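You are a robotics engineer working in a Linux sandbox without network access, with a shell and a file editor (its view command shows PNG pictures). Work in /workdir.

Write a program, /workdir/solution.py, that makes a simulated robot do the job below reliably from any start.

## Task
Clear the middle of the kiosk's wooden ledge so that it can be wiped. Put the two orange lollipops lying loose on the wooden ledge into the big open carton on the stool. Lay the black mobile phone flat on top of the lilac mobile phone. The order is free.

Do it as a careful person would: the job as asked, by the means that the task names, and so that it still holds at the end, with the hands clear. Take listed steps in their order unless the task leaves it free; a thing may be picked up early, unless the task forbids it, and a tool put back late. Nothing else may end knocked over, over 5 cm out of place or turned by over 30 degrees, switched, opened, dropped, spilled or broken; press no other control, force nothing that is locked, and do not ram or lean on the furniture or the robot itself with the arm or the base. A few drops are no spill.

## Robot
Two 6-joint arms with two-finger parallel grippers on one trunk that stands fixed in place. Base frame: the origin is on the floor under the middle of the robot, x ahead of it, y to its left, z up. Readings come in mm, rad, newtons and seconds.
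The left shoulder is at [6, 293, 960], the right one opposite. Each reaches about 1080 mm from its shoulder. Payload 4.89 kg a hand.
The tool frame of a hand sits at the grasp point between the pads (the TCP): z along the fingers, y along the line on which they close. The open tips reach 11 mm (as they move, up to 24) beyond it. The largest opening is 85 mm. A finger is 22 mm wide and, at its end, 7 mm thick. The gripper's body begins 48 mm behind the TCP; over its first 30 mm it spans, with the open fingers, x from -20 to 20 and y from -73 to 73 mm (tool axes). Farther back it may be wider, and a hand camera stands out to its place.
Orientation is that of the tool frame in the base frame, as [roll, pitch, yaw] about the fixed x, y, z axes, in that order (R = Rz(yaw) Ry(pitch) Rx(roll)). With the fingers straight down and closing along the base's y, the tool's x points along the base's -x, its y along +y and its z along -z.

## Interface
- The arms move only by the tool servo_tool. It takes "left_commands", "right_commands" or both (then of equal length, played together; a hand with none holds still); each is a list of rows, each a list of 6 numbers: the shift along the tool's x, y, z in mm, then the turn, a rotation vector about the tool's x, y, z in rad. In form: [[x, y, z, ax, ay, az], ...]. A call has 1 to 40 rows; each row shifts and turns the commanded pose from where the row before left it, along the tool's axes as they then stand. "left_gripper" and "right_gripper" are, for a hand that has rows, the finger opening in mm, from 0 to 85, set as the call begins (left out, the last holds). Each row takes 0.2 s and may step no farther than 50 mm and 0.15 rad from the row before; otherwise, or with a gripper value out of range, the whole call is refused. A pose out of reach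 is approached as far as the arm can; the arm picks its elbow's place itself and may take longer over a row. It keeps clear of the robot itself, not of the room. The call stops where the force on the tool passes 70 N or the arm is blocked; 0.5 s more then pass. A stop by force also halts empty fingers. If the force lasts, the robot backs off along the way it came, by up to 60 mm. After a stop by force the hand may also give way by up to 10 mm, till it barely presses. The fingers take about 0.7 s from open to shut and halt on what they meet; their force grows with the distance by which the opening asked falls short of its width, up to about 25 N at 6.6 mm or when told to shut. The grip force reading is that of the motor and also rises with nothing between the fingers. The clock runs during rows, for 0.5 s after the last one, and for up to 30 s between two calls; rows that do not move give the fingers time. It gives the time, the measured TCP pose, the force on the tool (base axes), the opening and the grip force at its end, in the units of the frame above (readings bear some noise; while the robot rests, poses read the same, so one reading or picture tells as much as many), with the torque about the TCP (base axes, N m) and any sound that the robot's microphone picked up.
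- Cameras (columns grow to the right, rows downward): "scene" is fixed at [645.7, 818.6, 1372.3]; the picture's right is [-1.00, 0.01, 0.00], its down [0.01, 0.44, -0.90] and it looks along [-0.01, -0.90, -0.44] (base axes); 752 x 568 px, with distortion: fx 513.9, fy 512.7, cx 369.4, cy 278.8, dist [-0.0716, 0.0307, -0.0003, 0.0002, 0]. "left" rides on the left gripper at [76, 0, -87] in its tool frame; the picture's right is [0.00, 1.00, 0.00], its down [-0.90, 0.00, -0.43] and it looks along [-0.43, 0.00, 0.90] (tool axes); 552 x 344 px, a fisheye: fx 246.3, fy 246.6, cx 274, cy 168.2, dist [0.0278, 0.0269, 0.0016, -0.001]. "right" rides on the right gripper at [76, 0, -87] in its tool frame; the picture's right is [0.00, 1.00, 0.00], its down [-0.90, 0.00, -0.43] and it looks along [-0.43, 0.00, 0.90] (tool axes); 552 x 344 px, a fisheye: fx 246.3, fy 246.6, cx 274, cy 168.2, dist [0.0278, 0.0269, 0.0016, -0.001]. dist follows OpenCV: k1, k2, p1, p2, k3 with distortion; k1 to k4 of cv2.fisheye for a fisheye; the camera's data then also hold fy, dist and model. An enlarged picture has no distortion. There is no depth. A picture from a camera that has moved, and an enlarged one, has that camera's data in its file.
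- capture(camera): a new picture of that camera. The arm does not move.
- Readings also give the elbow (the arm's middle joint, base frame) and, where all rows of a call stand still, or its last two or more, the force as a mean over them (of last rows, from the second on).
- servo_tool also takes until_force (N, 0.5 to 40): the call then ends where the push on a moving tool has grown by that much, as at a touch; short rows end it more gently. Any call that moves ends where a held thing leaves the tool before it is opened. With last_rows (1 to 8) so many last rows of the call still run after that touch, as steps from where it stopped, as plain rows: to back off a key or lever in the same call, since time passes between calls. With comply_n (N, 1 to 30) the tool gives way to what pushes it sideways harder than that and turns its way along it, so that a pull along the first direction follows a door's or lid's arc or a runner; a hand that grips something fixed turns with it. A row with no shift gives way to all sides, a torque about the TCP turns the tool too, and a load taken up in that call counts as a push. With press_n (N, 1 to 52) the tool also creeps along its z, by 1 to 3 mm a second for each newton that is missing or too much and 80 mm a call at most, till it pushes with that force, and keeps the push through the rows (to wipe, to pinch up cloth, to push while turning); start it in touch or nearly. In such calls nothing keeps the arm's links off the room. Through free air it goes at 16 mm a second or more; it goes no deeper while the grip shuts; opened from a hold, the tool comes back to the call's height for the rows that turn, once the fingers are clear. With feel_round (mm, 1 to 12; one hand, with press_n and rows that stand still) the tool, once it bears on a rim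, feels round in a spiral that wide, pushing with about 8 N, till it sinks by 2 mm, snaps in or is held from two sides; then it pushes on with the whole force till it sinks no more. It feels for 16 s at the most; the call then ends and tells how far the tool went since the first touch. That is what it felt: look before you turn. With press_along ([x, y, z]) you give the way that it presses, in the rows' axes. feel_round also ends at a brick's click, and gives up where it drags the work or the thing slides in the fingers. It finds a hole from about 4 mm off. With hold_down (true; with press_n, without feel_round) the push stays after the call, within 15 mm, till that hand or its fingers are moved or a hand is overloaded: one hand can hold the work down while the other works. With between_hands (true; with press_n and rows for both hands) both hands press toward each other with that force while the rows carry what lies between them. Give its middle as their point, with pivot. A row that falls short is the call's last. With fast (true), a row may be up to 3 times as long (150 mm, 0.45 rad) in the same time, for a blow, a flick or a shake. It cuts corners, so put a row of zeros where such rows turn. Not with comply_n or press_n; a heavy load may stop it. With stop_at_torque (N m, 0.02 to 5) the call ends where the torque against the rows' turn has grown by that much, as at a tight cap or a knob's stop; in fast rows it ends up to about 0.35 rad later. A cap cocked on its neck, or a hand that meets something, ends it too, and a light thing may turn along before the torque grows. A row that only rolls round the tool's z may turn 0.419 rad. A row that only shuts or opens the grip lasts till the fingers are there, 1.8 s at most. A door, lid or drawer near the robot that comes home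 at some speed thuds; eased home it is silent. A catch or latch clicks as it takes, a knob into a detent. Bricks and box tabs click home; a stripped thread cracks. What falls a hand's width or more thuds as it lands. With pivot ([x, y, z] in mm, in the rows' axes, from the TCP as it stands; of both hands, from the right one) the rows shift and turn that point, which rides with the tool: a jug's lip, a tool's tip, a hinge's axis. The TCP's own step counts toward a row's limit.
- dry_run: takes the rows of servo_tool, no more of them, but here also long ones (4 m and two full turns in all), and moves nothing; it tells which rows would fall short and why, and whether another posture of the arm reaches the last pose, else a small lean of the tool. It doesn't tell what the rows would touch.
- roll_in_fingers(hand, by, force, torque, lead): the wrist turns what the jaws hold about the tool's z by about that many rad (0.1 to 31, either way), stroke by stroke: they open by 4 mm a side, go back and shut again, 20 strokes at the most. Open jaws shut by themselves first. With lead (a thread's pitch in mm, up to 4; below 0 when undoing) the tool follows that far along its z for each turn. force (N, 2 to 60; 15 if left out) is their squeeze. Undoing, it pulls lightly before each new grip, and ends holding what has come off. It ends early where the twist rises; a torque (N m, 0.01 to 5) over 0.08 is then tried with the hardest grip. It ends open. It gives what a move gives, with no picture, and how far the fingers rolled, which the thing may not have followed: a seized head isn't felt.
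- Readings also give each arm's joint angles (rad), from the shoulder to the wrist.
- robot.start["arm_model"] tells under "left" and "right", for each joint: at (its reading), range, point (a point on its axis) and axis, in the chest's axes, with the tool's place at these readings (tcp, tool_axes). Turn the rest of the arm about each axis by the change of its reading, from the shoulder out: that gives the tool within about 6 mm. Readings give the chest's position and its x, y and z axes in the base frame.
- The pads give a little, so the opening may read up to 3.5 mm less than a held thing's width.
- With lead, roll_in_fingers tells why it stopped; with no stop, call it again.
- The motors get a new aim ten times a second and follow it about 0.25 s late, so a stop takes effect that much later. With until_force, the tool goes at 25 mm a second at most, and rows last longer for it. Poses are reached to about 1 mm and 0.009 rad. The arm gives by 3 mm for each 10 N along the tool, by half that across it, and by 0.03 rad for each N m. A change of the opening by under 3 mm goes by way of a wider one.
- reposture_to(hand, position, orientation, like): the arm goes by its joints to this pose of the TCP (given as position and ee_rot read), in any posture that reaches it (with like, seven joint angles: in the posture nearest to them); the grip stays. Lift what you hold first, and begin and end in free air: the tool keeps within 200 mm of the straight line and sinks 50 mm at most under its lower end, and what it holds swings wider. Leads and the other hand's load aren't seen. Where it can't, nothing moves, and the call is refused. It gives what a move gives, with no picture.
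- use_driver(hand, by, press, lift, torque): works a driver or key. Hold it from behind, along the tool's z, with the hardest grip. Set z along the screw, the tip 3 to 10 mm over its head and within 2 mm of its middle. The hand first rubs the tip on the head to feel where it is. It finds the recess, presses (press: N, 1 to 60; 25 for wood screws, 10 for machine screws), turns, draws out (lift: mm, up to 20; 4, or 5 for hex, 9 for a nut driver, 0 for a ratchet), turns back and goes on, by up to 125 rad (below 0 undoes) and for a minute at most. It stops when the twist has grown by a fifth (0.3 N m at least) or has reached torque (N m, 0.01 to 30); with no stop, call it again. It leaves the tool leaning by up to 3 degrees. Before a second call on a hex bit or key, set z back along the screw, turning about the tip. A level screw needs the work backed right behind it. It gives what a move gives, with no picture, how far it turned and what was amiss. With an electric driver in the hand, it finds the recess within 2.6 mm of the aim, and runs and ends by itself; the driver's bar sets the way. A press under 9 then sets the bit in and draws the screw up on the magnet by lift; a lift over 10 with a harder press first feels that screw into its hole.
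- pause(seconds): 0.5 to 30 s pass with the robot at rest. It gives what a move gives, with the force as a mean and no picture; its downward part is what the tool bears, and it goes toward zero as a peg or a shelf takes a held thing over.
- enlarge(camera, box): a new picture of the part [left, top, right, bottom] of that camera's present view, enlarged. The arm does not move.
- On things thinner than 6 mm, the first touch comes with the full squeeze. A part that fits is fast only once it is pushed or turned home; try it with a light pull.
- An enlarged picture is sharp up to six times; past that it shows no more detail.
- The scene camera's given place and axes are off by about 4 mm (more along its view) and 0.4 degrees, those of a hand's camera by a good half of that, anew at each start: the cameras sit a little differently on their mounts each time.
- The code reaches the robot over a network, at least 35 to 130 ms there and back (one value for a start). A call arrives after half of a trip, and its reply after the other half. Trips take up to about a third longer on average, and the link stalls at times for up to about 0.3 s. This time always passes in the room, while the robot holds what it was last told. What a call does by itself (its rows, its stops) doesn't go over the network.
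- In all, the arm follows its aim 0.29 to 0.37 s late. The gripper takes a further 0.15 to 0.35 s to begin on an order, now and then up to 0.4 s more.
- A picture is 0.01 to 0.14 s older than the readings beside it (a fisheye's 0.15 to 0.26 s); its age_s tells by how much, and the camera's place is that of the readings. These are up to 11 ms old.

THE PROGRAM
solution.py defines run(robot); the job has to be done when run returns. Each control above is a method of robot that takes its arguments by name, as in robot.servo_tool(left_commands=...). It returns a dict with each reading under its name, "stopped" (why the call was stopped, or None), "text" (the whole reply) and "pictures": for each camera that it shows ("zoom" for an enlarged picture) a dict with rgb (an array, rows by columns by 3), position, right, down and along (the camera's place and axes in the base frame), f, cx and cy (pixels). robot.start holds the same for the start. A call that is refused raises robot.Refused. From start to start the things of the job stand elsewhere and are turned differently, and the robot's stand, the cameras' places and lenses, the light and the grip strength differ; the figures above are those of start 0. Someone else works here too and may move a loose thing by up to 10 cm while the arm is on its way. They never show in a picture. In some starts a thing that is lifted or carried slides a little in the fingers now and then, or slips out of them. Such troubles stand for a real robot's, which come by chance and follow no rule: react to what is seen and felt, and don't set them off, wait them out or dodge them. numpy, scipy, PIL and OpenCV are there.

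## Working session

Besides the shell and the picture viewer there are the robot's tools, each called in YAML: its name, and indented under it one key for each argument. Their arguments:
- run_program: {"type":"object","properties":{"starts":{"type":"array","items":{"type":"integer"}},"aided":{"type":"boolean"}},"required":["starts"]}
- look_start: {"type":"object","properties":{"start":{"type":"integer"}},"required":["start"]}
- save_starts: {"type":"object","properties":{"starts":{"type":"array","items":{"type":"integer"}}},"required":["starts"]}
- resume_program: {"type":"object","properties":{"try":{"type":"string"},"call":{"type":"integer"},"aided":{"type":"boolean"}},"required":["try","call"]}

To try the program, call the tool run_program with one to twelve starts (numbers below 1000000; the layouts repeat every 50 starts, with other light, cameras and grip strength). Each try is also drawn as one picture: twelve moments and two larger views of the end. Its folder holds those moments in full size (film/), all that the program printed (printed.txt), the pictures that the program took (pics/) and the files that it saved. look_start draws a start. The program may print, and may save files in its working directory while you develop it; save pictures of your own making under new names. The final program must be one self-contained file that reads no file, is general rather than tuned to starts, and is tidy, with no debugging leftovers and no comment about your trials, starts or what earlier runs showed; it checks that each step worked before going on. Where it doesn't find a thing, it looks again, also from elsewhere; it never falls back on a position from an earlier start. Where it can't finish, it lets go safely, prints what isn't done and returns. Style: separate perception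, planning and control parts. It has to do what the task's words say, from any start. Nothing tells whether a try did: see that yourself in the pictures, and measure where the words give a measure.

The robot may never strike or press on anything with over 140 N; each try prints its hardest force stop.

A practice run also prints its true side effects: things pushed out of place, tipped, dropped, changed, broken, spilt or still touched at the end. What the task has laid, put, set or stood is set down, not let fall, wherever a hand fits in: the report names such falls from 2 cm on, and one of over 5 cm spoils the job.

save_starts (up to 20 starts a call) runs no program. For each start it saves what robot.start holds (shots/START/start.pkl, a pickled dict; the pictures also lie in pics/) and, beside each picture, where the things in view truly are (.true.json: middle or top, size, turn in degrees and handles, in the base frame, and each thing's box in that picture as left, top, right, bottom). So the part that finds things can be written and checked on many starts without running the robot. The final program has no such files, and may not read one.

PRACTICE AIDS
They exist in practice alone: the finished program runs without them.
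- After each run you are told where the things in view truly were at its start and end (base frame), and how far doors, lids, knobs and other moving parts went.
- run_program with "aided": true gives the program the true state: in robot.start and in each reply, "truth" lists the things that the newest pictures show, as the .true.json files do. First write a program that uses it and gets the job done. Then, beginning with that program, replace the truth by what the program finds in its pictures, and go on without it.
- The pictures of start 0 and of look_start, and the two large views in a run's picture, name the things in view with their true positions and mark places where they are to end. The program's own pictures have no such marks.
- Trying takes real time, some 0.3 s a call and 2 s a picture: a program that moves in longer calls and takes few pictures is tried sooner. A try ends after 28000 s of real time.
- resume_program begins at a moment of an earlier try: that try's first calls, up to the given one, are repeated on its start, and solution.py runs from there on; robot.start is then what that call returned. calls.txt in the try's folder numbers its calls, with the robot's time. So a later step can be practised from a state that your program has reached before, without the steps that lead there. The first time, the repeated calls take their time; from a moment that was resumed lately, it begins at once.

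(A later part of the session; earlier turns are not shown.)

run_program:
  starts: [0]
  aided: true

```text
start 0: the program ran to its end; ended at 25 s after 25 calls; force stops 0; side effects: none; picture: runs/003_start0/film.png
truly, at the start (base frame, mm): lollipop middle [934.0, 141.0, 939.0], turned -15.0 degrees; big carton top [634.0, 36.0, 684.0], turned -80.0 degrees; lollipop middle [915.0, 98.0, 939.0], turned -30.0 degrees; mobile phone middle [949.0, -109.0, 934.0], turned 110.0 degrees; mobile phone middle [945.0, -245.0, 934.0], turned -90.0 degrees
truly, at the end (base frame, mm): lollipop middle [934.0, 141.0, 939.0], turned -15.0 degrees; big carton top [634.0, 36.0, 684.0], turned -80.0 degrees; lollipop middle [915.0, 98.0, 939.0], turned -30.0 degrees; mobile phone middle [949.0, -109.0, 934.0], turned 110.0 degrees; mobile phone middle [945.0, -245.0, 934.0], turned -90.0 degrees; key fob middle [917.0, 241.0, 936.0], turned -125.0 degrees; brass door key middle [958.0, 258.0, 932.0], turned to -0.0 degrees (shut -35.0, open 100.0); steel door key middle [960.0, 267.0, 934.0], turned to 0.0 degrees (shut -35.0, open 100.0); delivery note middle [952.0, 269.0, 930.0], its own corners [[854.0, 346.0, 930.0], [850.0, 198.0, 931.0], [1050.0, 192.0, 930.0], [1054.0, 340.0, 930.0]], 100% lying open; delivery note middle [958.0, 276.0, 931.0], its own corners [[863.0, 357.0, 930.0], [853.0, 209.0, 931.0], [1053.0, 195.0, 930.0], [1063.0, 343.0, 931.0]], 100% lying open; round sweet middle [1079.0, 284.0, 1083.0], turned -140.0 degrees; gummy jar middle [1093.0, 275.0, 1092.0], turned -90.0 degrees; jar lid middle [1093.0, 275.0, 1121.0], turned -90.0 degrees; round sweet middle [1103.0, 290.0, 1083.0], turned -120.0 degrees; beige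 rag middle [702.0, 229.0, 923.0], its own corners [[626.0, 265.0, 807.0], [615.0, 183.0, 904.0], [774.0, 199.0, 879.0], [789.0, 250.0, 844.0]], 24% lying open; lollipop middle [929.0, 402.0, 1145.0], turned 16.0 degrees
truly, parts that move: brass door key turns from -35 (shut) to 100 (open) degrees: -0 at the start, -0 to -0 on the way, -0 at the end; steel door key turns from -35 (shut) to 100 (open) degrees: 0 at the start, 0 to 0 on the way, 0 at the end
-0.0, 0.0, 960.1]
chest axes: [[1.0, 0.0, 0.0001], [0.0, 1.0, 0.0], [-0.0001, 0.0, 1.0]]
<class 'dict'> dict_keys(['stopped', 'text', 'clock', 'left_position', 'left_ee_rot', 'left_contact_force', 'left_torque', 'left_grip_width', 'left_gripper_force', 'left_joint angles', 'left_elbow', 'right_position', 'right_ee_rot', 'right_contact_force', 'right_torque', 'right_grip_width', 'right_gripper_force', 'right_joint angles', 'right_elbow', 'right hand out of reach, approached as far as the arm can', "right joints allow a turn about the tool's z of", 'chest position', 'chest axes', 'truth', 'pictures']) <class 'dict'>
taken dict_keys(['stopped', 'text', 'taken', 'truth', 'pictures'])
2.51 times; it has an f, cx and cy of its own {'position': array([ 697.9, -134.1, 1290.9]), 'right': array([0.0012, 1.    , 0.0034]), 'down': array([ 0.9015, -0.0026,  0.4327]), 'along': array([ 0.4327,  0.0026, -0.9015]), 'f': 617.7, 'cx': 269.7, 'cy': 241.3, 'age_s': 0.248, 'rgb': (552, 552, 3)}
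go right [ 900 -130 1100] err [-2.  -1.2  2.1] [-0.0044 -0.0002 -0.0006] stop None t 5.3 F [0.8, -0.6, -0.4] w 85.0 q [0.195, 0.925, 0.0, 0.401, 1.583, 1.627, 0.188] []
go right [ 900 -250 1100] err [ 1.1 -0.5 -0.5] [ 0.0015 -0.0032 -0.0012] stop None t 7.0 F [-0.4, -0.2, 0.0] w 85.0 q [0.045, 0.78, 0.0, 0.677, 1.721, 1.581, 0.045] []
go right [ 600 -300 1200] err [ 0.2  1.6 -0.2] [-0.0016 -0.002   0.0006] stop None t 9.7 F [-0.7, 0.7, 0.1] w 85.0 q [-0.023, 0.117, 0.0, 1.3, 1.419, 1.573, -0.023] []
go left [ 600  200 1150] err [ 0.  -1.2 -1.6] [0.0006 0.002  0.0006] stop None t 12.2 F [1.0, 0.6, -0.5] w 85.5 q [0.157, 0.182, 0.0, 1.356, 1.536, 1.571, 0.157] []
go left [ 600  200 1150] err [0.8 1.2 0.9] [ 0.002   0.0016 -0.0002] stop None t 15.9 F [0.0, 0.4, 0.6] w 85.5 q [0.154, 0.182, 0.0, 1.351, 1.531, 1.571, 1.723] []
go left [ 600  200 1150] err [-0.6  0.2  0.2] [ 0.002  -0.0056 -0.0002] stop None t 17.6 F [-0.7, 0.1, 0.5] w 30.0 q [0.155, 0.175, 0.0, 1.363, 1.543, 1.573, 1.726] []
go left [ 600   50 1100] err [-0.6 -1.4  1.5] [ 0.0004  0.004  -0.0006] stop None t 21.1 F [-0.8, 0.4, -1.0] w 85.0 q [0.396, 0.361, 0.0, 1.246, 1.604, 1.569, 0.394] []
go left [ 800  130 1200] err [-18.1  -4.5  -8.3] [-0.0056 -0.009  -0.0004] stop None t 23.3 F [-0.8, -0.4, 0.0] w 85.0 q [0.215, 0.923, 0.0, 0.065, 0.997, 1.569, 0.213] []
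go left [ 900  130 1080] err [-1.1 -0.5 -0.9] [-0.0035  0.0048 -0.0005] stop None t 25.2 F [0.1, -0.6, -0.5] w 85.0 q [0.194, 0.911, 0.0, 0.487, 1.651, 1.616, 0.188] []
```

```bash
cd /workdir; ls runs/003_start0 runs/003_start0/pics; head -30 runs/003_start0/printed.txt | cut -c1-300; cat > dev/sheet.py <<'E'
import sys, cv2, numpy as np
out=sys.argv[1]; cols=int(sys.argv[2]); w=int(sys.argv[3]); fs=sys.argv[4:]
ims=[]
for f in fs:
    im=cv2.imread(f); im=cv2.resize(im,(w,int(im.shape[0]*w/im.shape[1])),interpolation=cv2.INTER_CUBIC if w>im.shape[1] else cv2.INTER_AREA)
    cv2.putText(im,f.split('/')[-1][:-4]+(' '+f.split('/')[1] if f.startswith('runs') else ''),(3,12),0,0.4,(0,255,255),1); ims.append(im)
rows=[]
for k in range(0,len(ims),cols):
    a=ims[k:k+cols]; h=max(i.shape[0] for i in a)
    a=[np.pad(i,((0,h-i.shape[0]),(0,0),(0,0))) for i in a]
    while len(a)<cols:a.append(a[0]*0)
    rows.append(np.hstack(a))
cv2.imwrite(out,np.vstack(rows))
E
```

```text
runs/003_start0:
calls.txt
film
film.png
log.pkl
pics
printed.txt
solution.py

runs/003_start0/pics:
000_left.json
000_left.png
000_right.json
000_right.png
000_scene.json
000_scene.png
002_right.json
002_right.png
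003_zoom.json
003_zoom.png
006_right.json
006_right.png
007_scene.json
007_scene.png
009_right.json
009_right.png
011_right.json
011_right.png
014_left.json
014_left.png
015_scene.json
015_scene.png
016_zoom.json
016_zoom.png
018_zoom.json
018_zoom.png
021_zoom.json
021_zoom.png
023_left.json
023_left.png
026_left.json
026_left.png
028_left.json
028_left.png
029_zoom.json
029_zoom.png
go right [ 800 -130 1200] err [-25.9  -3.5   4.5] [ 0.0036 -0.001   0.0006] stop None t 3.3 F [-0.4, -0.3, -0.5] w 85.0 q [0.206, 0.923, 0.0, 0.021, 0.948, 1.567, 0.206] []
clock: 3.3
left_position: [357.9, 149.3, 1293.1]
left_ee_rot: [3.141, 0.0, -3.141]
left_contact_force: [0.7, 0.1, -0.6]
left_torque: [-0.02, -0.02, 0.01]
left_grip_width: 85.5
left_gripper_force: 0.1
left_joint angles: [0.4, -0.187, 0.0, 1.344, 1.157, 1.571, 0.4]
left_elbow: [-17.4, 443.7, 1378.4]
right_position: [774.1, -133.5, 1204.5]
right_ee_rot: [3.138, 0.001, -3.141]
right_contact_force: [-0.4, -0.3, -0.5]
right_torque: [-0.04, -0.03, -0.01]
right_grip_width: 85.0
right_gripper_force: 0.1
right_joint angles: [0.206, 0.923, 0.0, 0.021, 0.948, 1.567, 0.206]
right_elbow: [392.4, -342.7, 1215.0]
right hand out of reach, approached as far as the arm can: row 12 (row 12: joint 3 at its end (1 is at the shoulder); short by 27.0 mm and 0.0 rad)
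right joints allow a turn about the tool's z of: [2.793, -3.142]
chest position: [-0.0, 0.0, 960.1]
chest axes: [[1.0, 0.0, 0.0001], [0.0, 1.0, 0.0], [-0.0001, 0.0, 1.0]]
<class 'dict'> dict_keys(['stopped', 'text', 'clock', 'left_position', 'left_ee_rot', 'left_contact_force', 'left_torque', 'left_grip_width', 'left_gripper_force', 'left_joint angles', 'left_elbow', 'right_position', 'right_ee_rot', 'right_contact_force', 'right_torque', 'right_grip_width', 'right_g
taken dict_keys(['stopped', 'text', 'taken', 'truth', 'pictures'])
2.51 times; it has an f, cx and cy of its own {'position': array([ 697.9, -134.1, 1290.9]), 'right': array([0.0012, 1.    , 0.0034]), 'down': array([ 0.9015, -0.0026,  0.4327]), 'along': array([ 0.4327,  0.0026, -0.9015]), 'f': 617.7, 'cx': 269.7, 'cy': 241.3, 'age_s': 0.248, 'rgb': (552, 552, 3)}
go right [ 900 -130 1100] err [-2.  -1.2  2.1] [-0.0044 -0.0002 -0.0006] stop None t 5.3 F [0.8, -0.6, -0.4] w 85.0 q [0.195, 0.925, 0.0, 0.401, 1.583, 1.627, 0.188] []
go right [ 900 -250 1100] err [ 1.1 -0.5 -0.5] [ 0.0015 -0.0032 -0.0012] stop None t 7.0 F [-0.4, -0.2, 0.0] w 85.0 q [0.045, 0.78, 0.0, 0.677, 1.721, 1.581, 0.045] []
go right [ 600 -300 1200] err [ 0.2  1.6 -0.2] [-0.0016 -0.002   0.0006] stop None t 9.7 F [-0.7, 0.7, 0.1] w 85.0 q [-0.023, 0.117, 0.0, 1.3, 1.419, 1.573, -0.023] []
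go left [ 600  200 1150] err [ 0.  -1.2 -1.6] [0.0006 0.002  0.0006] stop None t 12.2 F [1.0, 0.6, -0.5] w 85.5 q [0.157, 0.182, 0.0, 1.356, 1.536, 1.571, 0.157] []
go left [ 600  200 1150] err [0.8 1.2 0.9] [ 0.002   0.0016 -0.0002] stop None t 15.9 F [0.0, 0.4, 0.6] w 85.5 q [0.154, 0.182, 0.0, 1.351, 1.531, 1.571, 1.723] []
```

View /workdir/runs/003_start0/film.png

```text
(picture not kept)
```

```bash
cd /workdir; P=runs/003_start0/pics; python3 dev/sheet.py dev/a.jpg 2 900 $P/002_right.png $P/006_right.png $P/009_right.png $P/023_left.png $P/026_left.png $P/028_left.png;  python3 dev/sheet.py dev/b.jpg 3 600 $P/016_zoom.png $P/018_zoom.png $P/021_zoom.png $P/003_zoom.png $P/029_zoom.png
```

```text
(no output)
```

View /workdir/dev/a.jpg

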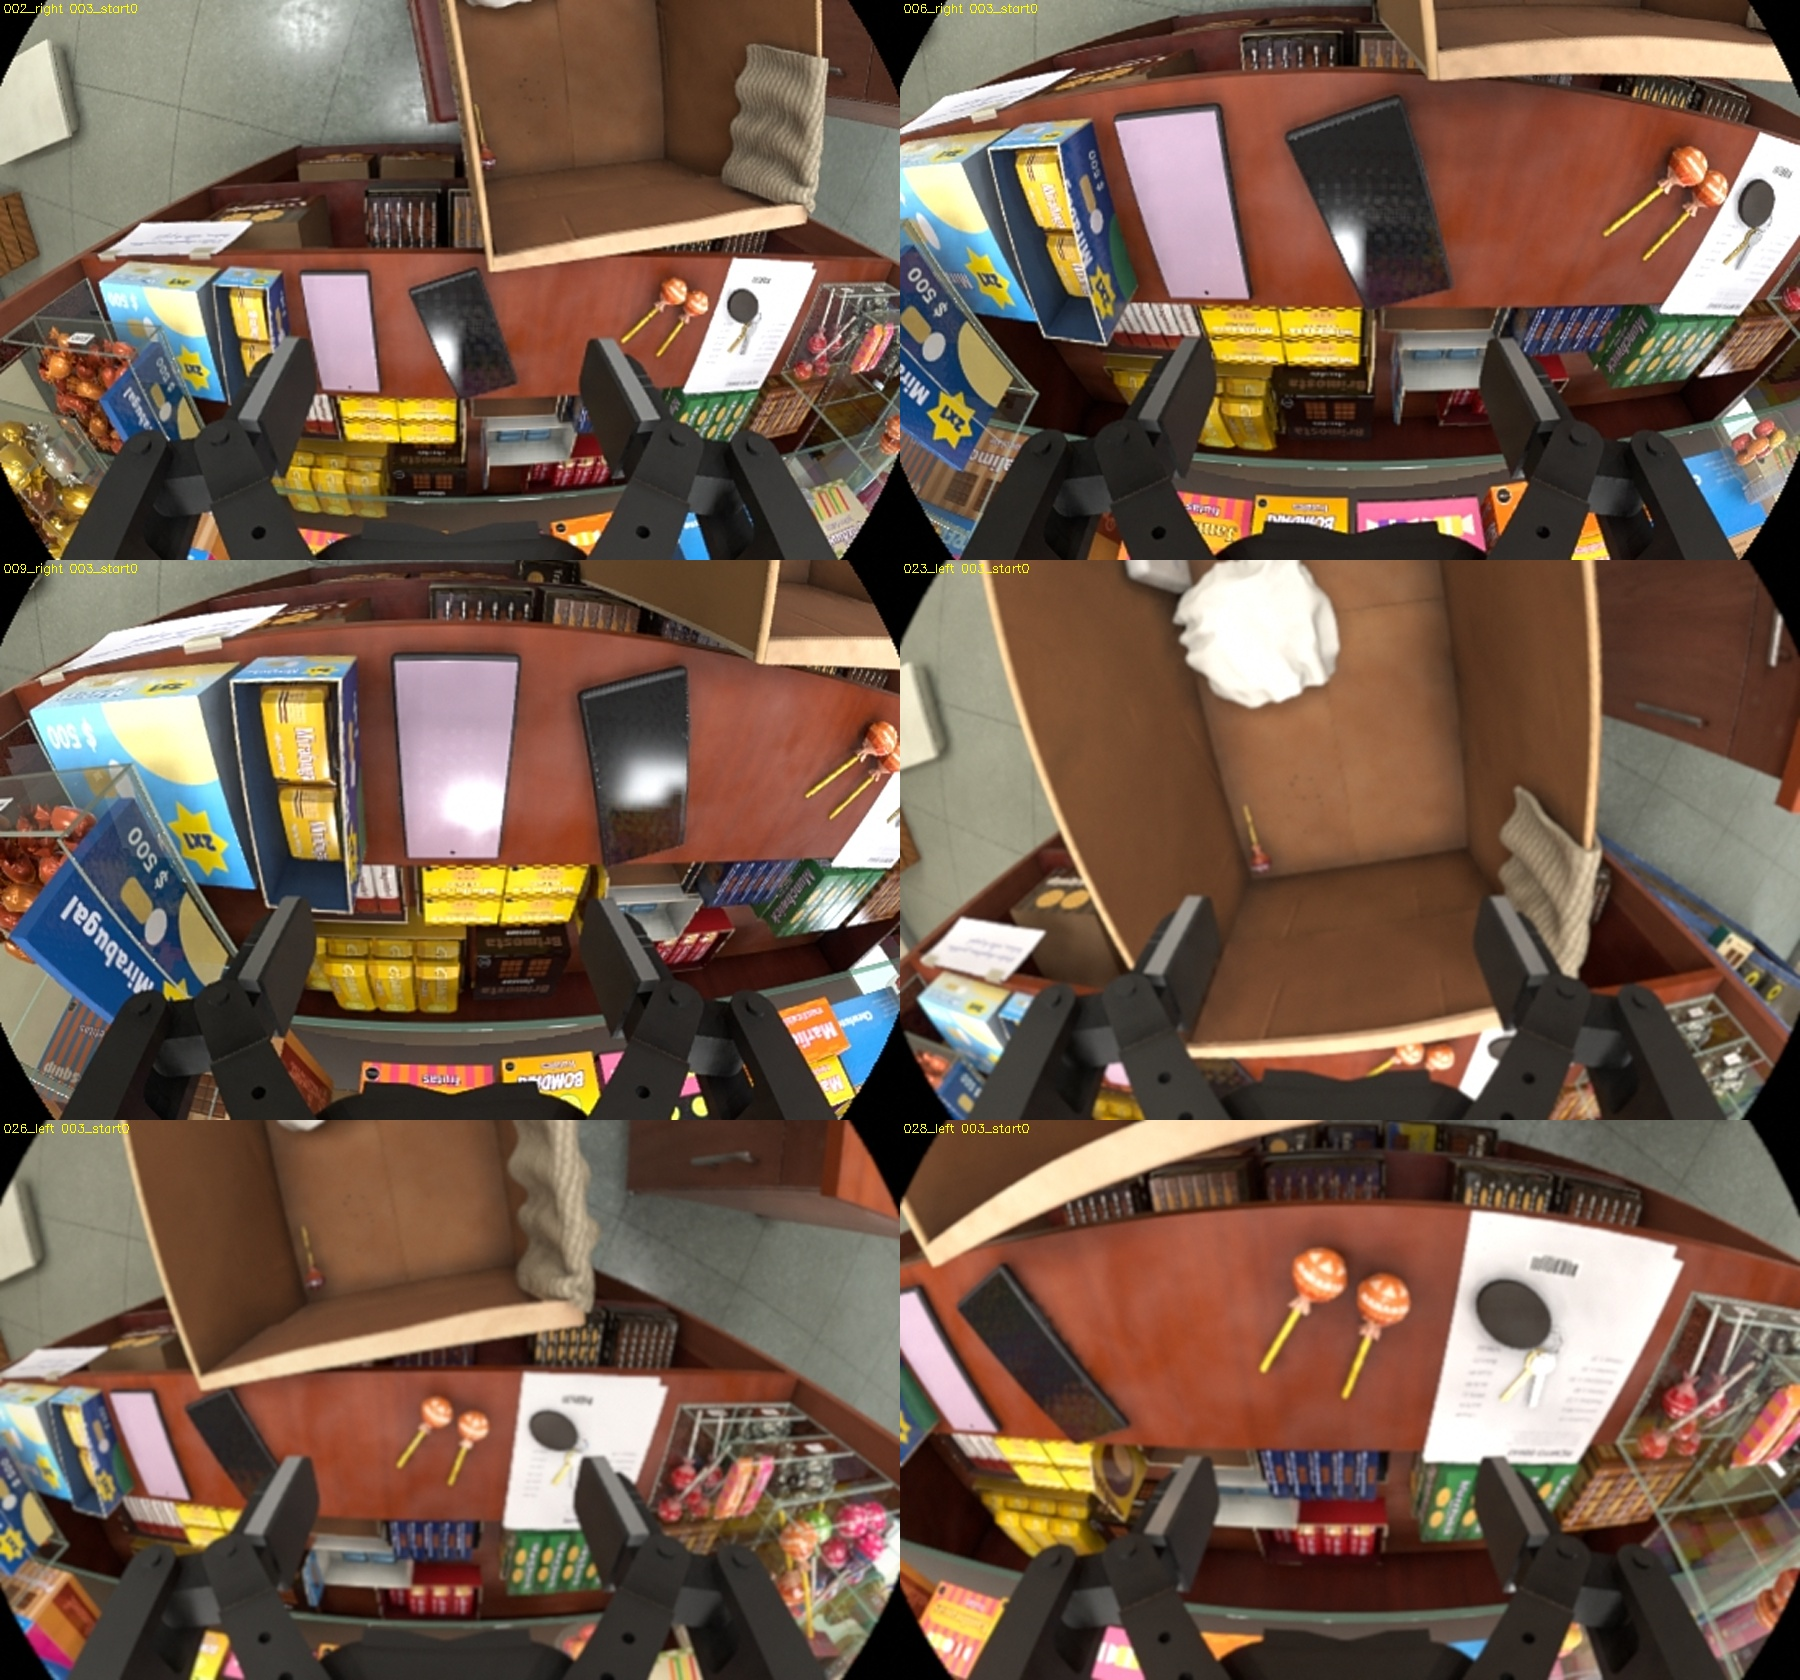

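View /workdir/dev/b.jpg

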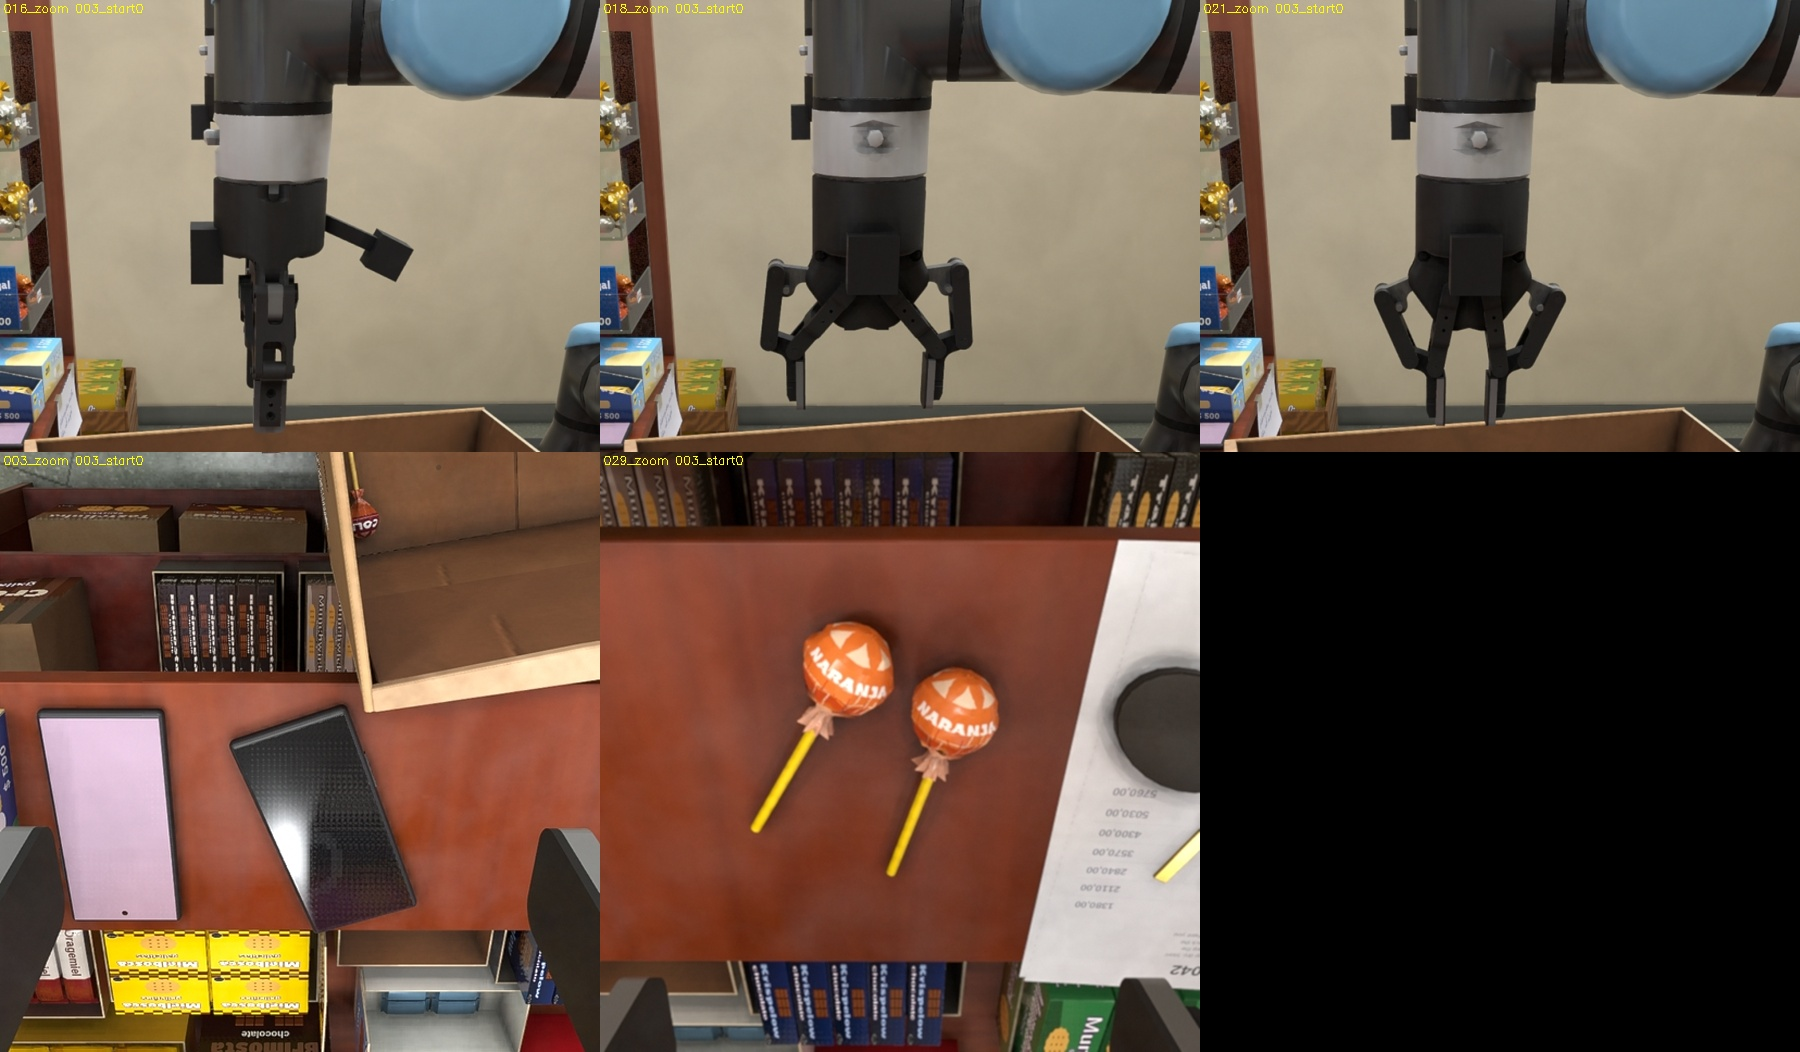

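```bash
cd /workdir; cat > dev/cam.py <<'E'
import numpy as np, cv2, json, pickle
def load(path):
    d=json.load(open(path+'.json')); d={k:(np.array(v) if isinstance(v,list) else v) for k,v in d.items()}
    d['rgb']=cv2.imread(path+'.png')[...,::-1].copy(); return d
def axes(c): return np.array([c['right'],c['down'],c['along']])
def project(c,P):
    P=np.asarray(P,float); q=(P-c['position'])@axes(c).T
    x,y,z=q[...,0],q[...,1],q[...,2]; m=c.get('model')
    if m=='fisheye':
        r=np.hypot(x,y)+1e-9; t=np.arctan2(r,z); k=c['dist']; t2=t*t
        td=t*(1+t2*(k[0]+t2*(k[1]+t2*(k[2]+t2*k[3])))); u,v=x/r*td,y/r*td
    else:
        u,v=x/z,y/z
        if m=='radial':
            k=c['dist']; r2=u*u+v*v; s=1+r2*(k[0]+r2*(k[1]+r2*k[4]))
            u,v=u*s+2*k[2]*u*v+k[3]*(r2+2*u*u), v*s+k[2]*(r2+2*v*v)+2*k[3]*u*v
    return np.stack([c['f']*u+c['cx'],c.get('fy',c['f'])*v+c['cy']],-1)
def ray(c,px):
    px=np.asarray(px,float); u=(px[...,0]-c['cx'])/c['f']; v=(px[...,1]-c['cy'])/c.get('fy',c['f']); m=c.get('model')
    if m=='fisheye':
        td=np.hypot(u,v)+1e-9; t=td.copy(); k=c['dist']
        for _ in range(20): t2=t*t; t=td/(1+t2*(k[0]+t2*(k[1]+t2*(k[2]+t2*k[3]))))
        d=np.stack([u/td*np.sin(t),v/td*np.sin(t),np.cos(t)],-1)
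    else:
        if m=='radial':
            k=c['dist']; a,b=u,v
            for _ in range(20): r2=a*a+b*b; s=1+r2*(k[0]+r2*k[1]); a,b=u/s,v/s
            u,v=a,b
        d=np.stack([u,v,np.ones_like(u)],-1); d/=np.linalg.norm(d,axis=-1,keepdims=True)
    return d@axes(c)
def on(c,px,val,ax=2):
    d=ray(c,px); return c['position']+d*((val-c['position'][ax])/d[...,ax])[...,None]
def tri(*obs):
    A=np.zeros((3,3));b=np.zeros(3)
    for c,px in obs:
        d=ray(c,px); M=np.eye(3)-np.outer(d,d); A+=M; b+=M@c['position']
    P=np.linalg.solve(A,b); return P.round(1),[np.round(project(c,P)-px,1) for c,px in obs]
def ortho(c,z,x0,x1,y0,y1,s=1.0,grid=50):
    xs=np.arange(x0,x1,s);ys=np.arange(y0,y1,s); X,Y=np.meshgrid(xs,ys,indexing='ij')
    m=project(c,np.stack([X,Y,X*0+z],-1)).astype(np.float32)
    im=cv2.remap(c['rgb'],m[...,0],m[...,1],cv2.INTER_CUBIC)[...,::-1].copy()
    if grid:
        for x in range(int(np.ceil(x0/grid)*grid),int(x1),grid):
            for y in range(int(np.ceil(y0/grid)*grid),int(y1),grid): cv2.drawMarker(im,(int((y-y0)/s),int((x-x0)/s)),(0,255,0),0,5)
            cv2.putText(im,str(x),(0,int((x-x0)/s)),0,.4,(0,255,0))
        for y in range(int(np.ceil(y0/grid)*grid),int(y1),grid): cv2.putText(im,str(y),(int((y-y0)/s)-10,10),0,.4,(0,255,0))
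    return im
E
cat > dev/t1.py <<'E'
import sys; sys.path.insert(0,'dev')
from cam import *
P='runs/003_start0/pics/'
a=load(P+'002_right');b=load(P+'006_right');c=load(P+'009_right');s=load(P+'000_scene'); l=load(P+'026_left'); l2=load(P+'028_left')
k=552/900
print('ledge front/back',on(b,np.array([[1370-900,78],[1480-900,305]])*k,930))
# gripper from side
z=load(P+'016_zoom'); kk=z['rgb'].shape[1]/600
for n,p in dict(camlow=(396,281),camout=(413,251),camtop=(378,229),camin=(360,262),boxlo=(191,284),boxhi=(191,222),bodylo=(323,255),bodylo2=(222,252),tip=(268,430),w2=(360,85)).items():
    print(n,(on(z,np.array(p)*kk,200,1)-[600,200,1148.4]).round())
z=load(P+'018_zoom')
for p in [(802,409),(806,409),(797,409),(787,402),(786,362),(762,345),(768,265),(925,408),(940,400)]: print(p,(on(z,(np.array(p)-[600,0])*kk,211,1)-[600.8,200,1150.9]).round(1))
z=load(P+'021_zoom')
for p in [(1444,425),(1436,425),(1427,417),(1427,378),(1402,363),(1376,295)]: print(p,(on(z,(np.array(p)-[1200,0])*kk,211,1)-[599.4,200,1150.2]).round(1))
# glass shelf edge
for c_,p in [(a,(450,499)),(b,(450,463)),(l2,(450,490))]:
    for zz in (1020,1040,1060,1080): print(on(c_,np.array(p)*k,zz).round(),end='')
    print()
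print('openbox near-left top',tri((a,np.array([267,286])*k),(b,np.array([1062-900,146])*k),(c,np.array([352,680-560])*k)))
print('openbox far-left top',tri((b,np.array([1112-900,340])*k),(c,np.array([356,908-560])*k)))
print('tower corner',tri((b,np.array([1035-900,388])*k),(c,np.array([237,958-560])*k)))
print('tower corner2',tri((a,np.array([135,320])*k),(c,np.array([130,766-560])*k)))
print('yellow',tri((a,np.array([456,441])*k),(b,np.array([1362-900,365])*k),(c,np.array([568,922-560])*k)))
print('carton corner',tri((a,np.array([492,270])*k),(b,np.array([1428-900,79])*k),(c,np.array([757,662-560])*k)))
print('bombari',tri((b,np.array([1255-900,495])*k),(c,np.array([501,1057-560])*k)))
cv2.imwrite('dev/a.jpg',np.vstack([ortho(b,930,800,1120,-450,400,.5),ortho(l,992,550,900,-350,500,.5)]))
log=pickle.load(open('runs/003_start0/log.pkl','rb')); seen=set()
for e in log:
    for t in e[3] or []:
        t={k:v for k,v in t.items() if k not in('box','camera','corners','own_corners')}
        if str(t) not in seen: seen.add(str(t)); print(t)
E
python3 dev/t1.py
```

```text
ledge front/back [[ 855.84861186 -118.76227818  930.        ]
 [1039.25318307  -17.88914256  930.        ]]
camlow [-92.   0.  89.]
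camout [-101.    0.  109.]
camtop [-77.   0. 123.]
camin [-66.   0. 102.]
boxlo [48.  0. 87.]
boxhi [ 48.   0. 128.]
bodylo [-41.   0. 107.]
bodylo2 [ 27.   0. 109.]
tip [ -7.   0. -20.]
w2 [-58.   0. 211.]
(802, 409) [40.4 11.  -1.5]
(806, 409) [37.6 11.  -1.5]
(797, 409) [44.  11.  -1.5]
(787, 402) [51.1 11.   3.8]
(786, 362) [51.5 11.  33.3]
(762, 345) [67.9 11.  45.5]
(768, 265) [62.7 11.  99.9]
(925, 408) [-47.5  11.   -1.2]
(940, 400) [-57.9  11.    4.8]
(1444, 425) [ 11.6  11.  -13.2]
(1436, 425) [ 17.4  11.  -13.1]
(1427, 417) [23.9 11.  -7. ]
(1427, 378) [24.2 11.  22.2]
(1402, 363) [41.7 11.  33.2]
(1376, 295) [59.1 11.  80.7]
[1121. -130. 1020.][1089. -130. 1040.][1058. -130. 1060.][1027. -131. 1080.]
[1152. -129. 1020.][1104. -130. 1040.][1057. -130. 1060.][1009. -130. 1080.]
[1158.  131. 1020.][1101.  131. 1040.][1043.  131. 1060.][ 986.  131. 1080.]
openbox near-left top (array([ 868.1, -300.7,  970.4]), [array([2.9, 2.4]), array([-1.4, -2.5]), array([-4.2, -1.5])])
openbox far-left top (array([1019.2, -312.9,  991.9]), [array([-0. ,  0.3]), array([ 0. , -0.4])])
tower corner (array([1076.2, -424.1, 1007.8]), [array([ 0.1, -1.3]), array([-0. ,  1.5])])
tower corner2 (array([ 934.4, -522.3,  929.4]), [array([ 5.5, -0.5]), array([-8.4,  1.7])])
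yellow (array([1146.8, -118.8,  909.5]), [array([0.6, 1.5]), array([-1.2, -1. ]), array([ 0.5, -1.1])])
carton corner (array([840.5, -95.8, 990.5]), [array([-0.2,  1.4]), array([ 1.4, -1.4]), array([-0.8, -1.1])])
bombari (array([1130.5, -207.3, 1060.5]), [array([ 0.1, -0.5]), array([-0. ,  0.5])])
{'name': 'lollipop', 'centre': [934.0, 141.0, 939.0], 'size': [100.0, 29.0, 29.0], 'yaw': -15.0, 'tilt': 8, 'foot_top_z': [918.0, 960.0]}
{'name': 'big carton', 'top': [634.0, 36.0, 684.0], 'size': [300.0, 320.0], 'yaw': -80.0}
{'name': 'lollipop', 'centre': [915.0, 98.0, 939.0], 'size': [100.0, 29.0, 29.0], 'yaw': -30.0, 'tilt': 8, 'foot_top_z': [918.0, 960.0]}
{'name': 'mobile phone', 'centre': [949.0, -109.0, 934.0], 'size': [75.0, 160.0, 9.0], 'yaw': 110.0, 'tilt': 0, 'foot_top_z': [930.0, 939.0]}
{'name': 'mobile phone', 'centre': [945.0, -245.0, 934.0], 'size': [75.0, 160.0, 9.0], 'yaw': -90.0, 'tilt': 0, 'foot_top_z': [930.0, 939.0]}
{'name': 'wrapped bonbon', 'centre': [911.0, -429.0, 1166.0], 'size': [56.0, 29.0, 23.0], 'yaw': 179.0, 'tilt': 0, 'foot_top_z': [1155.0, 1178.0]}
{'name': 'wrapped bonbon', 'centre': [896.0, -439.0, 1192.0], 'size': [56.0, 29.0, 23.0], 'yaw': -95.0, 'tilt': 57, 'foot_top_z': [1169.0, 1215.0]}
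{'name': 'chocolate wafer', 'centre': [907.0, -337.0, 957.0], 'size': [65.0, 40.0, 16.0], 'yaw': -4.0, 'tilt': 0, 'foot_top_z': [949.0, 965.0]}
{'name': 'wrapped bonbon', 'centre': [956.0, -427.0, 1171.0], 'size': [56.0, 29.0, 23.0], 'yaw': -113.0, 'tilt': 35, 'foot_top_z': [1149.0, 1194.0]}
{'name': 'wrapped bonbon', 'centre': [950.0, -426.0, 1277.0], 'size': [56.0, 29.0, 23.0], 'yaw': 41.0, 'tilt': 2, 'foot_top_z': [1264.0, 1290.0]}
{'name': 'wrapped bonbon', 'centre': [973.0, -421.0, 1198.0], 'size': [56.0, 29.0, 23.0], 'yaw': 108.0, 'tilt': 43, 'foot_top_z': [1169.0, 1228.0]}
{'name': 'wrapped bonbon', 'centre': [915.0, -445.0, 1283.0], 'size': [56.0, 29.0, 23.0], 'yaw': 0.0, 'tilt': 37, 'foot_top_z': [1255.0, 1311.0]}
{'name': 'wrapped bonbon', 'centre': [933.0, -447.0, 1189.0], 'size': [56.0, 29.0, 23.0], 'yaw': 157.0, 'tilt': 20, 'foot_top_z': [1168.0, 1209.0]}
{'name': 'chocolate slab', 'centre': [962.0, -406.0, 1072.0], 'size': [135.0, 11.0, 85.0], 'yaw': 180.0, 'tilt': 0, 'foot_top_z': [1030.0, 1115.0]}
{'name': 'wrapped bonbon', 'centre': [896.0, -456.0, 1305.0], 'size': [56.0, 29.0, 23.0], 'yaw': 90.0, 'tilt': 20, 'foot_top_z': [1283.0, 1326.0]}
{'name': 'wrapped bonbon', 'centre': [900.0, -476.0, 1166.0], 'size': [56.0, 29.0, 23.0], 'yaw': 101.0, 'tilt': 0, 'foot_top_z': [1155.0, 1178.0]}
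{'name': 'chocolate wafer', 'centre': [907.0, -337.0, 941.0], 'size': [65.0, 40.0, 16.0], 'yaw': -4.0, 'tilt': 0, 'foot_top_z': [933.0, 949.0]}
{'name': 'blue wafer carton', 'centre': [940.0, -339.0, 964.0], 'size': [62.0, 150.0, 68.0], 'yaw': -94.0, 'tilt': 0, 'foot_top_z': [930.0, 998.0]}
{'name': 'chocolate wafer', 'centre': [974.0, -341.0, 957.0], 'size': [65.0, 40.0, 16.0], 'yaw': -4.0, 'tilt': 0, 'foot_top_z': [949.0, 965.0]}
{'name': 'alfajor pack', 'centre': [1078.0, -156.0, 875.0], 'size': [75.0, 43.0, 75.0], 'yaw': -90.0, 'tilt': 0, 'foot_top_z': [838.0, 913.0]}
{'name': 'lemon chew bar', 'centre': [1185.0, -183.0, 1108.0], 'size': [95.0, 32.0, 18.0], 'yaw': 2.0, 'tilt': 0, 'foot_top_z': [1099.0, 1117.0]}
{'name': 'sour chew pack', 'centre': [1188.0, -101.0, 1138.0], 'size': [98.0, 28.0, 150.0], 'yaw': 0.0, 'tilt': 0, 'foot_top_z': [1063.0, 1213.0]}
{'name': 'black sour carton', 'centre': [1188.0, -72.0, 1170.0], 'size': [100.0, 110.0, 220.0], 'yaw': -90.0, 'tilt': 0, 'foot_top_z': [1060.0, 1280.0]}
{'name': 'lemon chew carton', 'centre': [1185.0, -166.0, 1110.0], 'size': [75.0, 110.0, 100.0], 'yaw': -88.0, 'tilt': 0, 'foot_top_z': [1060.0, 1160.0]}
{'name': 'alfajor pack', 'centre': [1078.0, -234.0, 875.0], 'size': [75.0, 43.0, 75.0], 'yaw': -90.0, 'tilt': 0, 'foot_top_z': [838.0, 913.0]}
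{'name': 'chocolate wafer', 'centre': [973.0, -341.0, 941.0], 'size': [65.0, 40.0, 16.0], 'yaw': -4.0, 'tilt': 0, 'foot_top_z': [933.0, 949.0]}
{'name': 'wrapped toffee', 'centre': [926.0, -443.0, 1055.0], 'size': [50.0, 22.0, 16.0], 'yaw': -20.0, 'tilt': 18, 'foot_top_z': [1040.0, 1070.0]}
{'name': 'wrapped toffee', 'centre': [906.0, -447.0, 1038.0], 'size': [50.0, 22.0, 16.0], 'yaw': 75.0, 'tilt': 0, 'foot_top_z': [1030.0, 1046.0]}
{'name': 'wrapped bonbon', 'centre': [898.0, -490.0, 1193.0], 'size': [56.0, 29.0, 23.0], 'yaw': -87.0, 'tilt': 24, 'foot_top_z': [1171.0, 1215.0]}
{'name': 'wrapped bonbon', 'centre': [894.0, -519.0, 1279.0], 'size': [56.0, 29.0, 23.0], 'yaw': -90.0, 'tilt': 90, 'foot_top_z': [1265.0, 1294.0]}
{'name': 'wrapped bonbon', 'centre': [928.0, -506.0, 1187.0], 'size': [56.0, 29.0, 23.0], 'yaw': 46.0, 'tilt': 27, 'foot_top_z': [1165.0, 1209.0]}
{'name': 'wrapped bonbon', 'centre': [906.0, -540.0, 1195.0], 'size': [56.0, 29.0, 23.0], 'yaw': -61.0, 'tilt': 1, 'foot_top_z': [1183.0, 1207.0]}
{'name': 'wrapped bonbon', 'centre': [911.0, -538.0, 1169.0], 'size': [56.0, 29.0, 23.0], 'yaw': -3.0, 'tilt': 41, 'foot_top_z': [1151.0, 1188.0]}
{'name': 'beige rag', 'centre': [702.0, 229.0, 923.0], 'top_z': 999.0, 'lies_open': 0.24}
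{'name': 'lollipop', 'centre': [929.0, 402.0, 1145.0], 'size': [100.0, 29.0, 29.0], 'yaw': 16.0, 'tilt': 93, 'foot_top_z': [1103.0, 1186.0]}
{'name': 'key fob', 'centre': [917.0, 241.0, 936.0], 'size': [78.0, 40.0, 11.0], 'yaw': -125.0, 'tilt': 0, 'foot_top_z': [930.0, 942.0]}
{'name': 'lollipop', 'centre': [935.0, 435.0, 1124.0], 'size': [100.0, 29.0, 29.0], 'yaw': 22.0, 'tilt': 133, 'foot_top_z': [1090.0, 1158.0]}
{'name': 'big carton', 'centre': [542.0, 44.0, 836.0], 'size': [378.0, 542.0, 312.0], 'yaw': -80.0, 'tilt': 0, 'foot_top_z': [680.0, 992.0]}
{'name': 'lollipop', 'centre': [937.0, 413.0, 1251.0], 'size': [100.0, 29.0, 29.0], 'yaw': 3.0, 'tilt': 104, 'foot_top_z': [1225.0, 1278.0]}
{'name': 'wrapped bonbon', 'centre': [903.0, -480.0, 1283.0], 'size': [56.0, 29.0, 23.0], 'yaw': -54.0, 'tilt': 51, 'foot_top_z': [1258.0, 1308.0]}
{'name': 'lollipop', 'centre': [956.0, 414.0, 1224.0], 'size': [100.0, 29.0, 29.0], 'yaw': 25.0, 'tilt': 46, 'foot_top_z': [1197.0, 1251.0]}
{'name': 'lollipop', 'centre': [923.0, 418.0, 1255.0], 'size': [100.0, 29.0, 29.0], 'yaw': 138.0, 'tilt': 84, 'foot_top_z': [1237.0, 1272.0]}
{'name': 'lollipop', 'centre': [935.0, 413.0, 1239.0], 'size': [100.0, 29.0, 29.0], 'yaw': 152.0, 'tilt': 50, 'foot_top_z': [1205.0, 1274.0]}
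{'name': 'lollipop', 'centre': [931.0, 421.0, 1238.0], 'size': [100.0, 29.0, 29.0], 'yaw': -35.0, 'tilt': 158, 'foot_top_z': [1210.0, 1265.0]}
{'name': 'brass door key', 'centre': [958.0, 258.0, 932.0], 'moves': 'turns', 'axis': [0.0, 0.0, 1.0], 'pivot': [944.0, 265.0, 931.0], 'now': -0.0, 'shut_open': [-35.0, 100.0]}
{'name': 'steel door key', 'centre': [960.0, 267.0, 934.0], 'moves': 'turns', 'axis': [0.0, 0.0, 1.0], 'pivot': [944.0, 265.0, 933.0], 'now': 0.0, 'shut_open': [-35.0, 100.0]}
{'name': 'delivery note', 'centre': [952.0, 269.0, 930.0], 'top_z': 931.0, 'lies_open': 1.0}
{'name': 'delivery note', 'centre': [958.0, 276.0, 931.0], 'top_z': 931.0, 'lies_open': 1.0}
{'name': 'round sweet', 'centre': [1079.0, 284.0, 1083.0], 'size': [24.0, 24.0, 13.0], 'yaw': -140.0, 'tilt': 0, 'foot_top_z': [1077.0, 1089.0]}
{'name': 'gummy jar', 'centre': [1093.0, 275.0, 1092.0], 'size': [72.0, 72.0, 64.0], 'yaw': -90.0, 'tilt': 0, 'foot_top_z': [1060.0, 1124.0]}
{'name': 'jar lid', 'centre': [1093.0, 275.0, 1121.0], 'size': [69.0, 68.0, 13.0], 'yaw': -90.0, 'tilt': 0, 'foot_top_z': [1114.0, 1127.0]}
{'name': 'round sweet', 'centre': [1103.0, 290.0, 1083.0], 'size': [24.0, 24.0, 13.0], 'yaw': -120.0, 'tilt': 0, 'foot_top_z': [1077.0, 1089.0]}
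```

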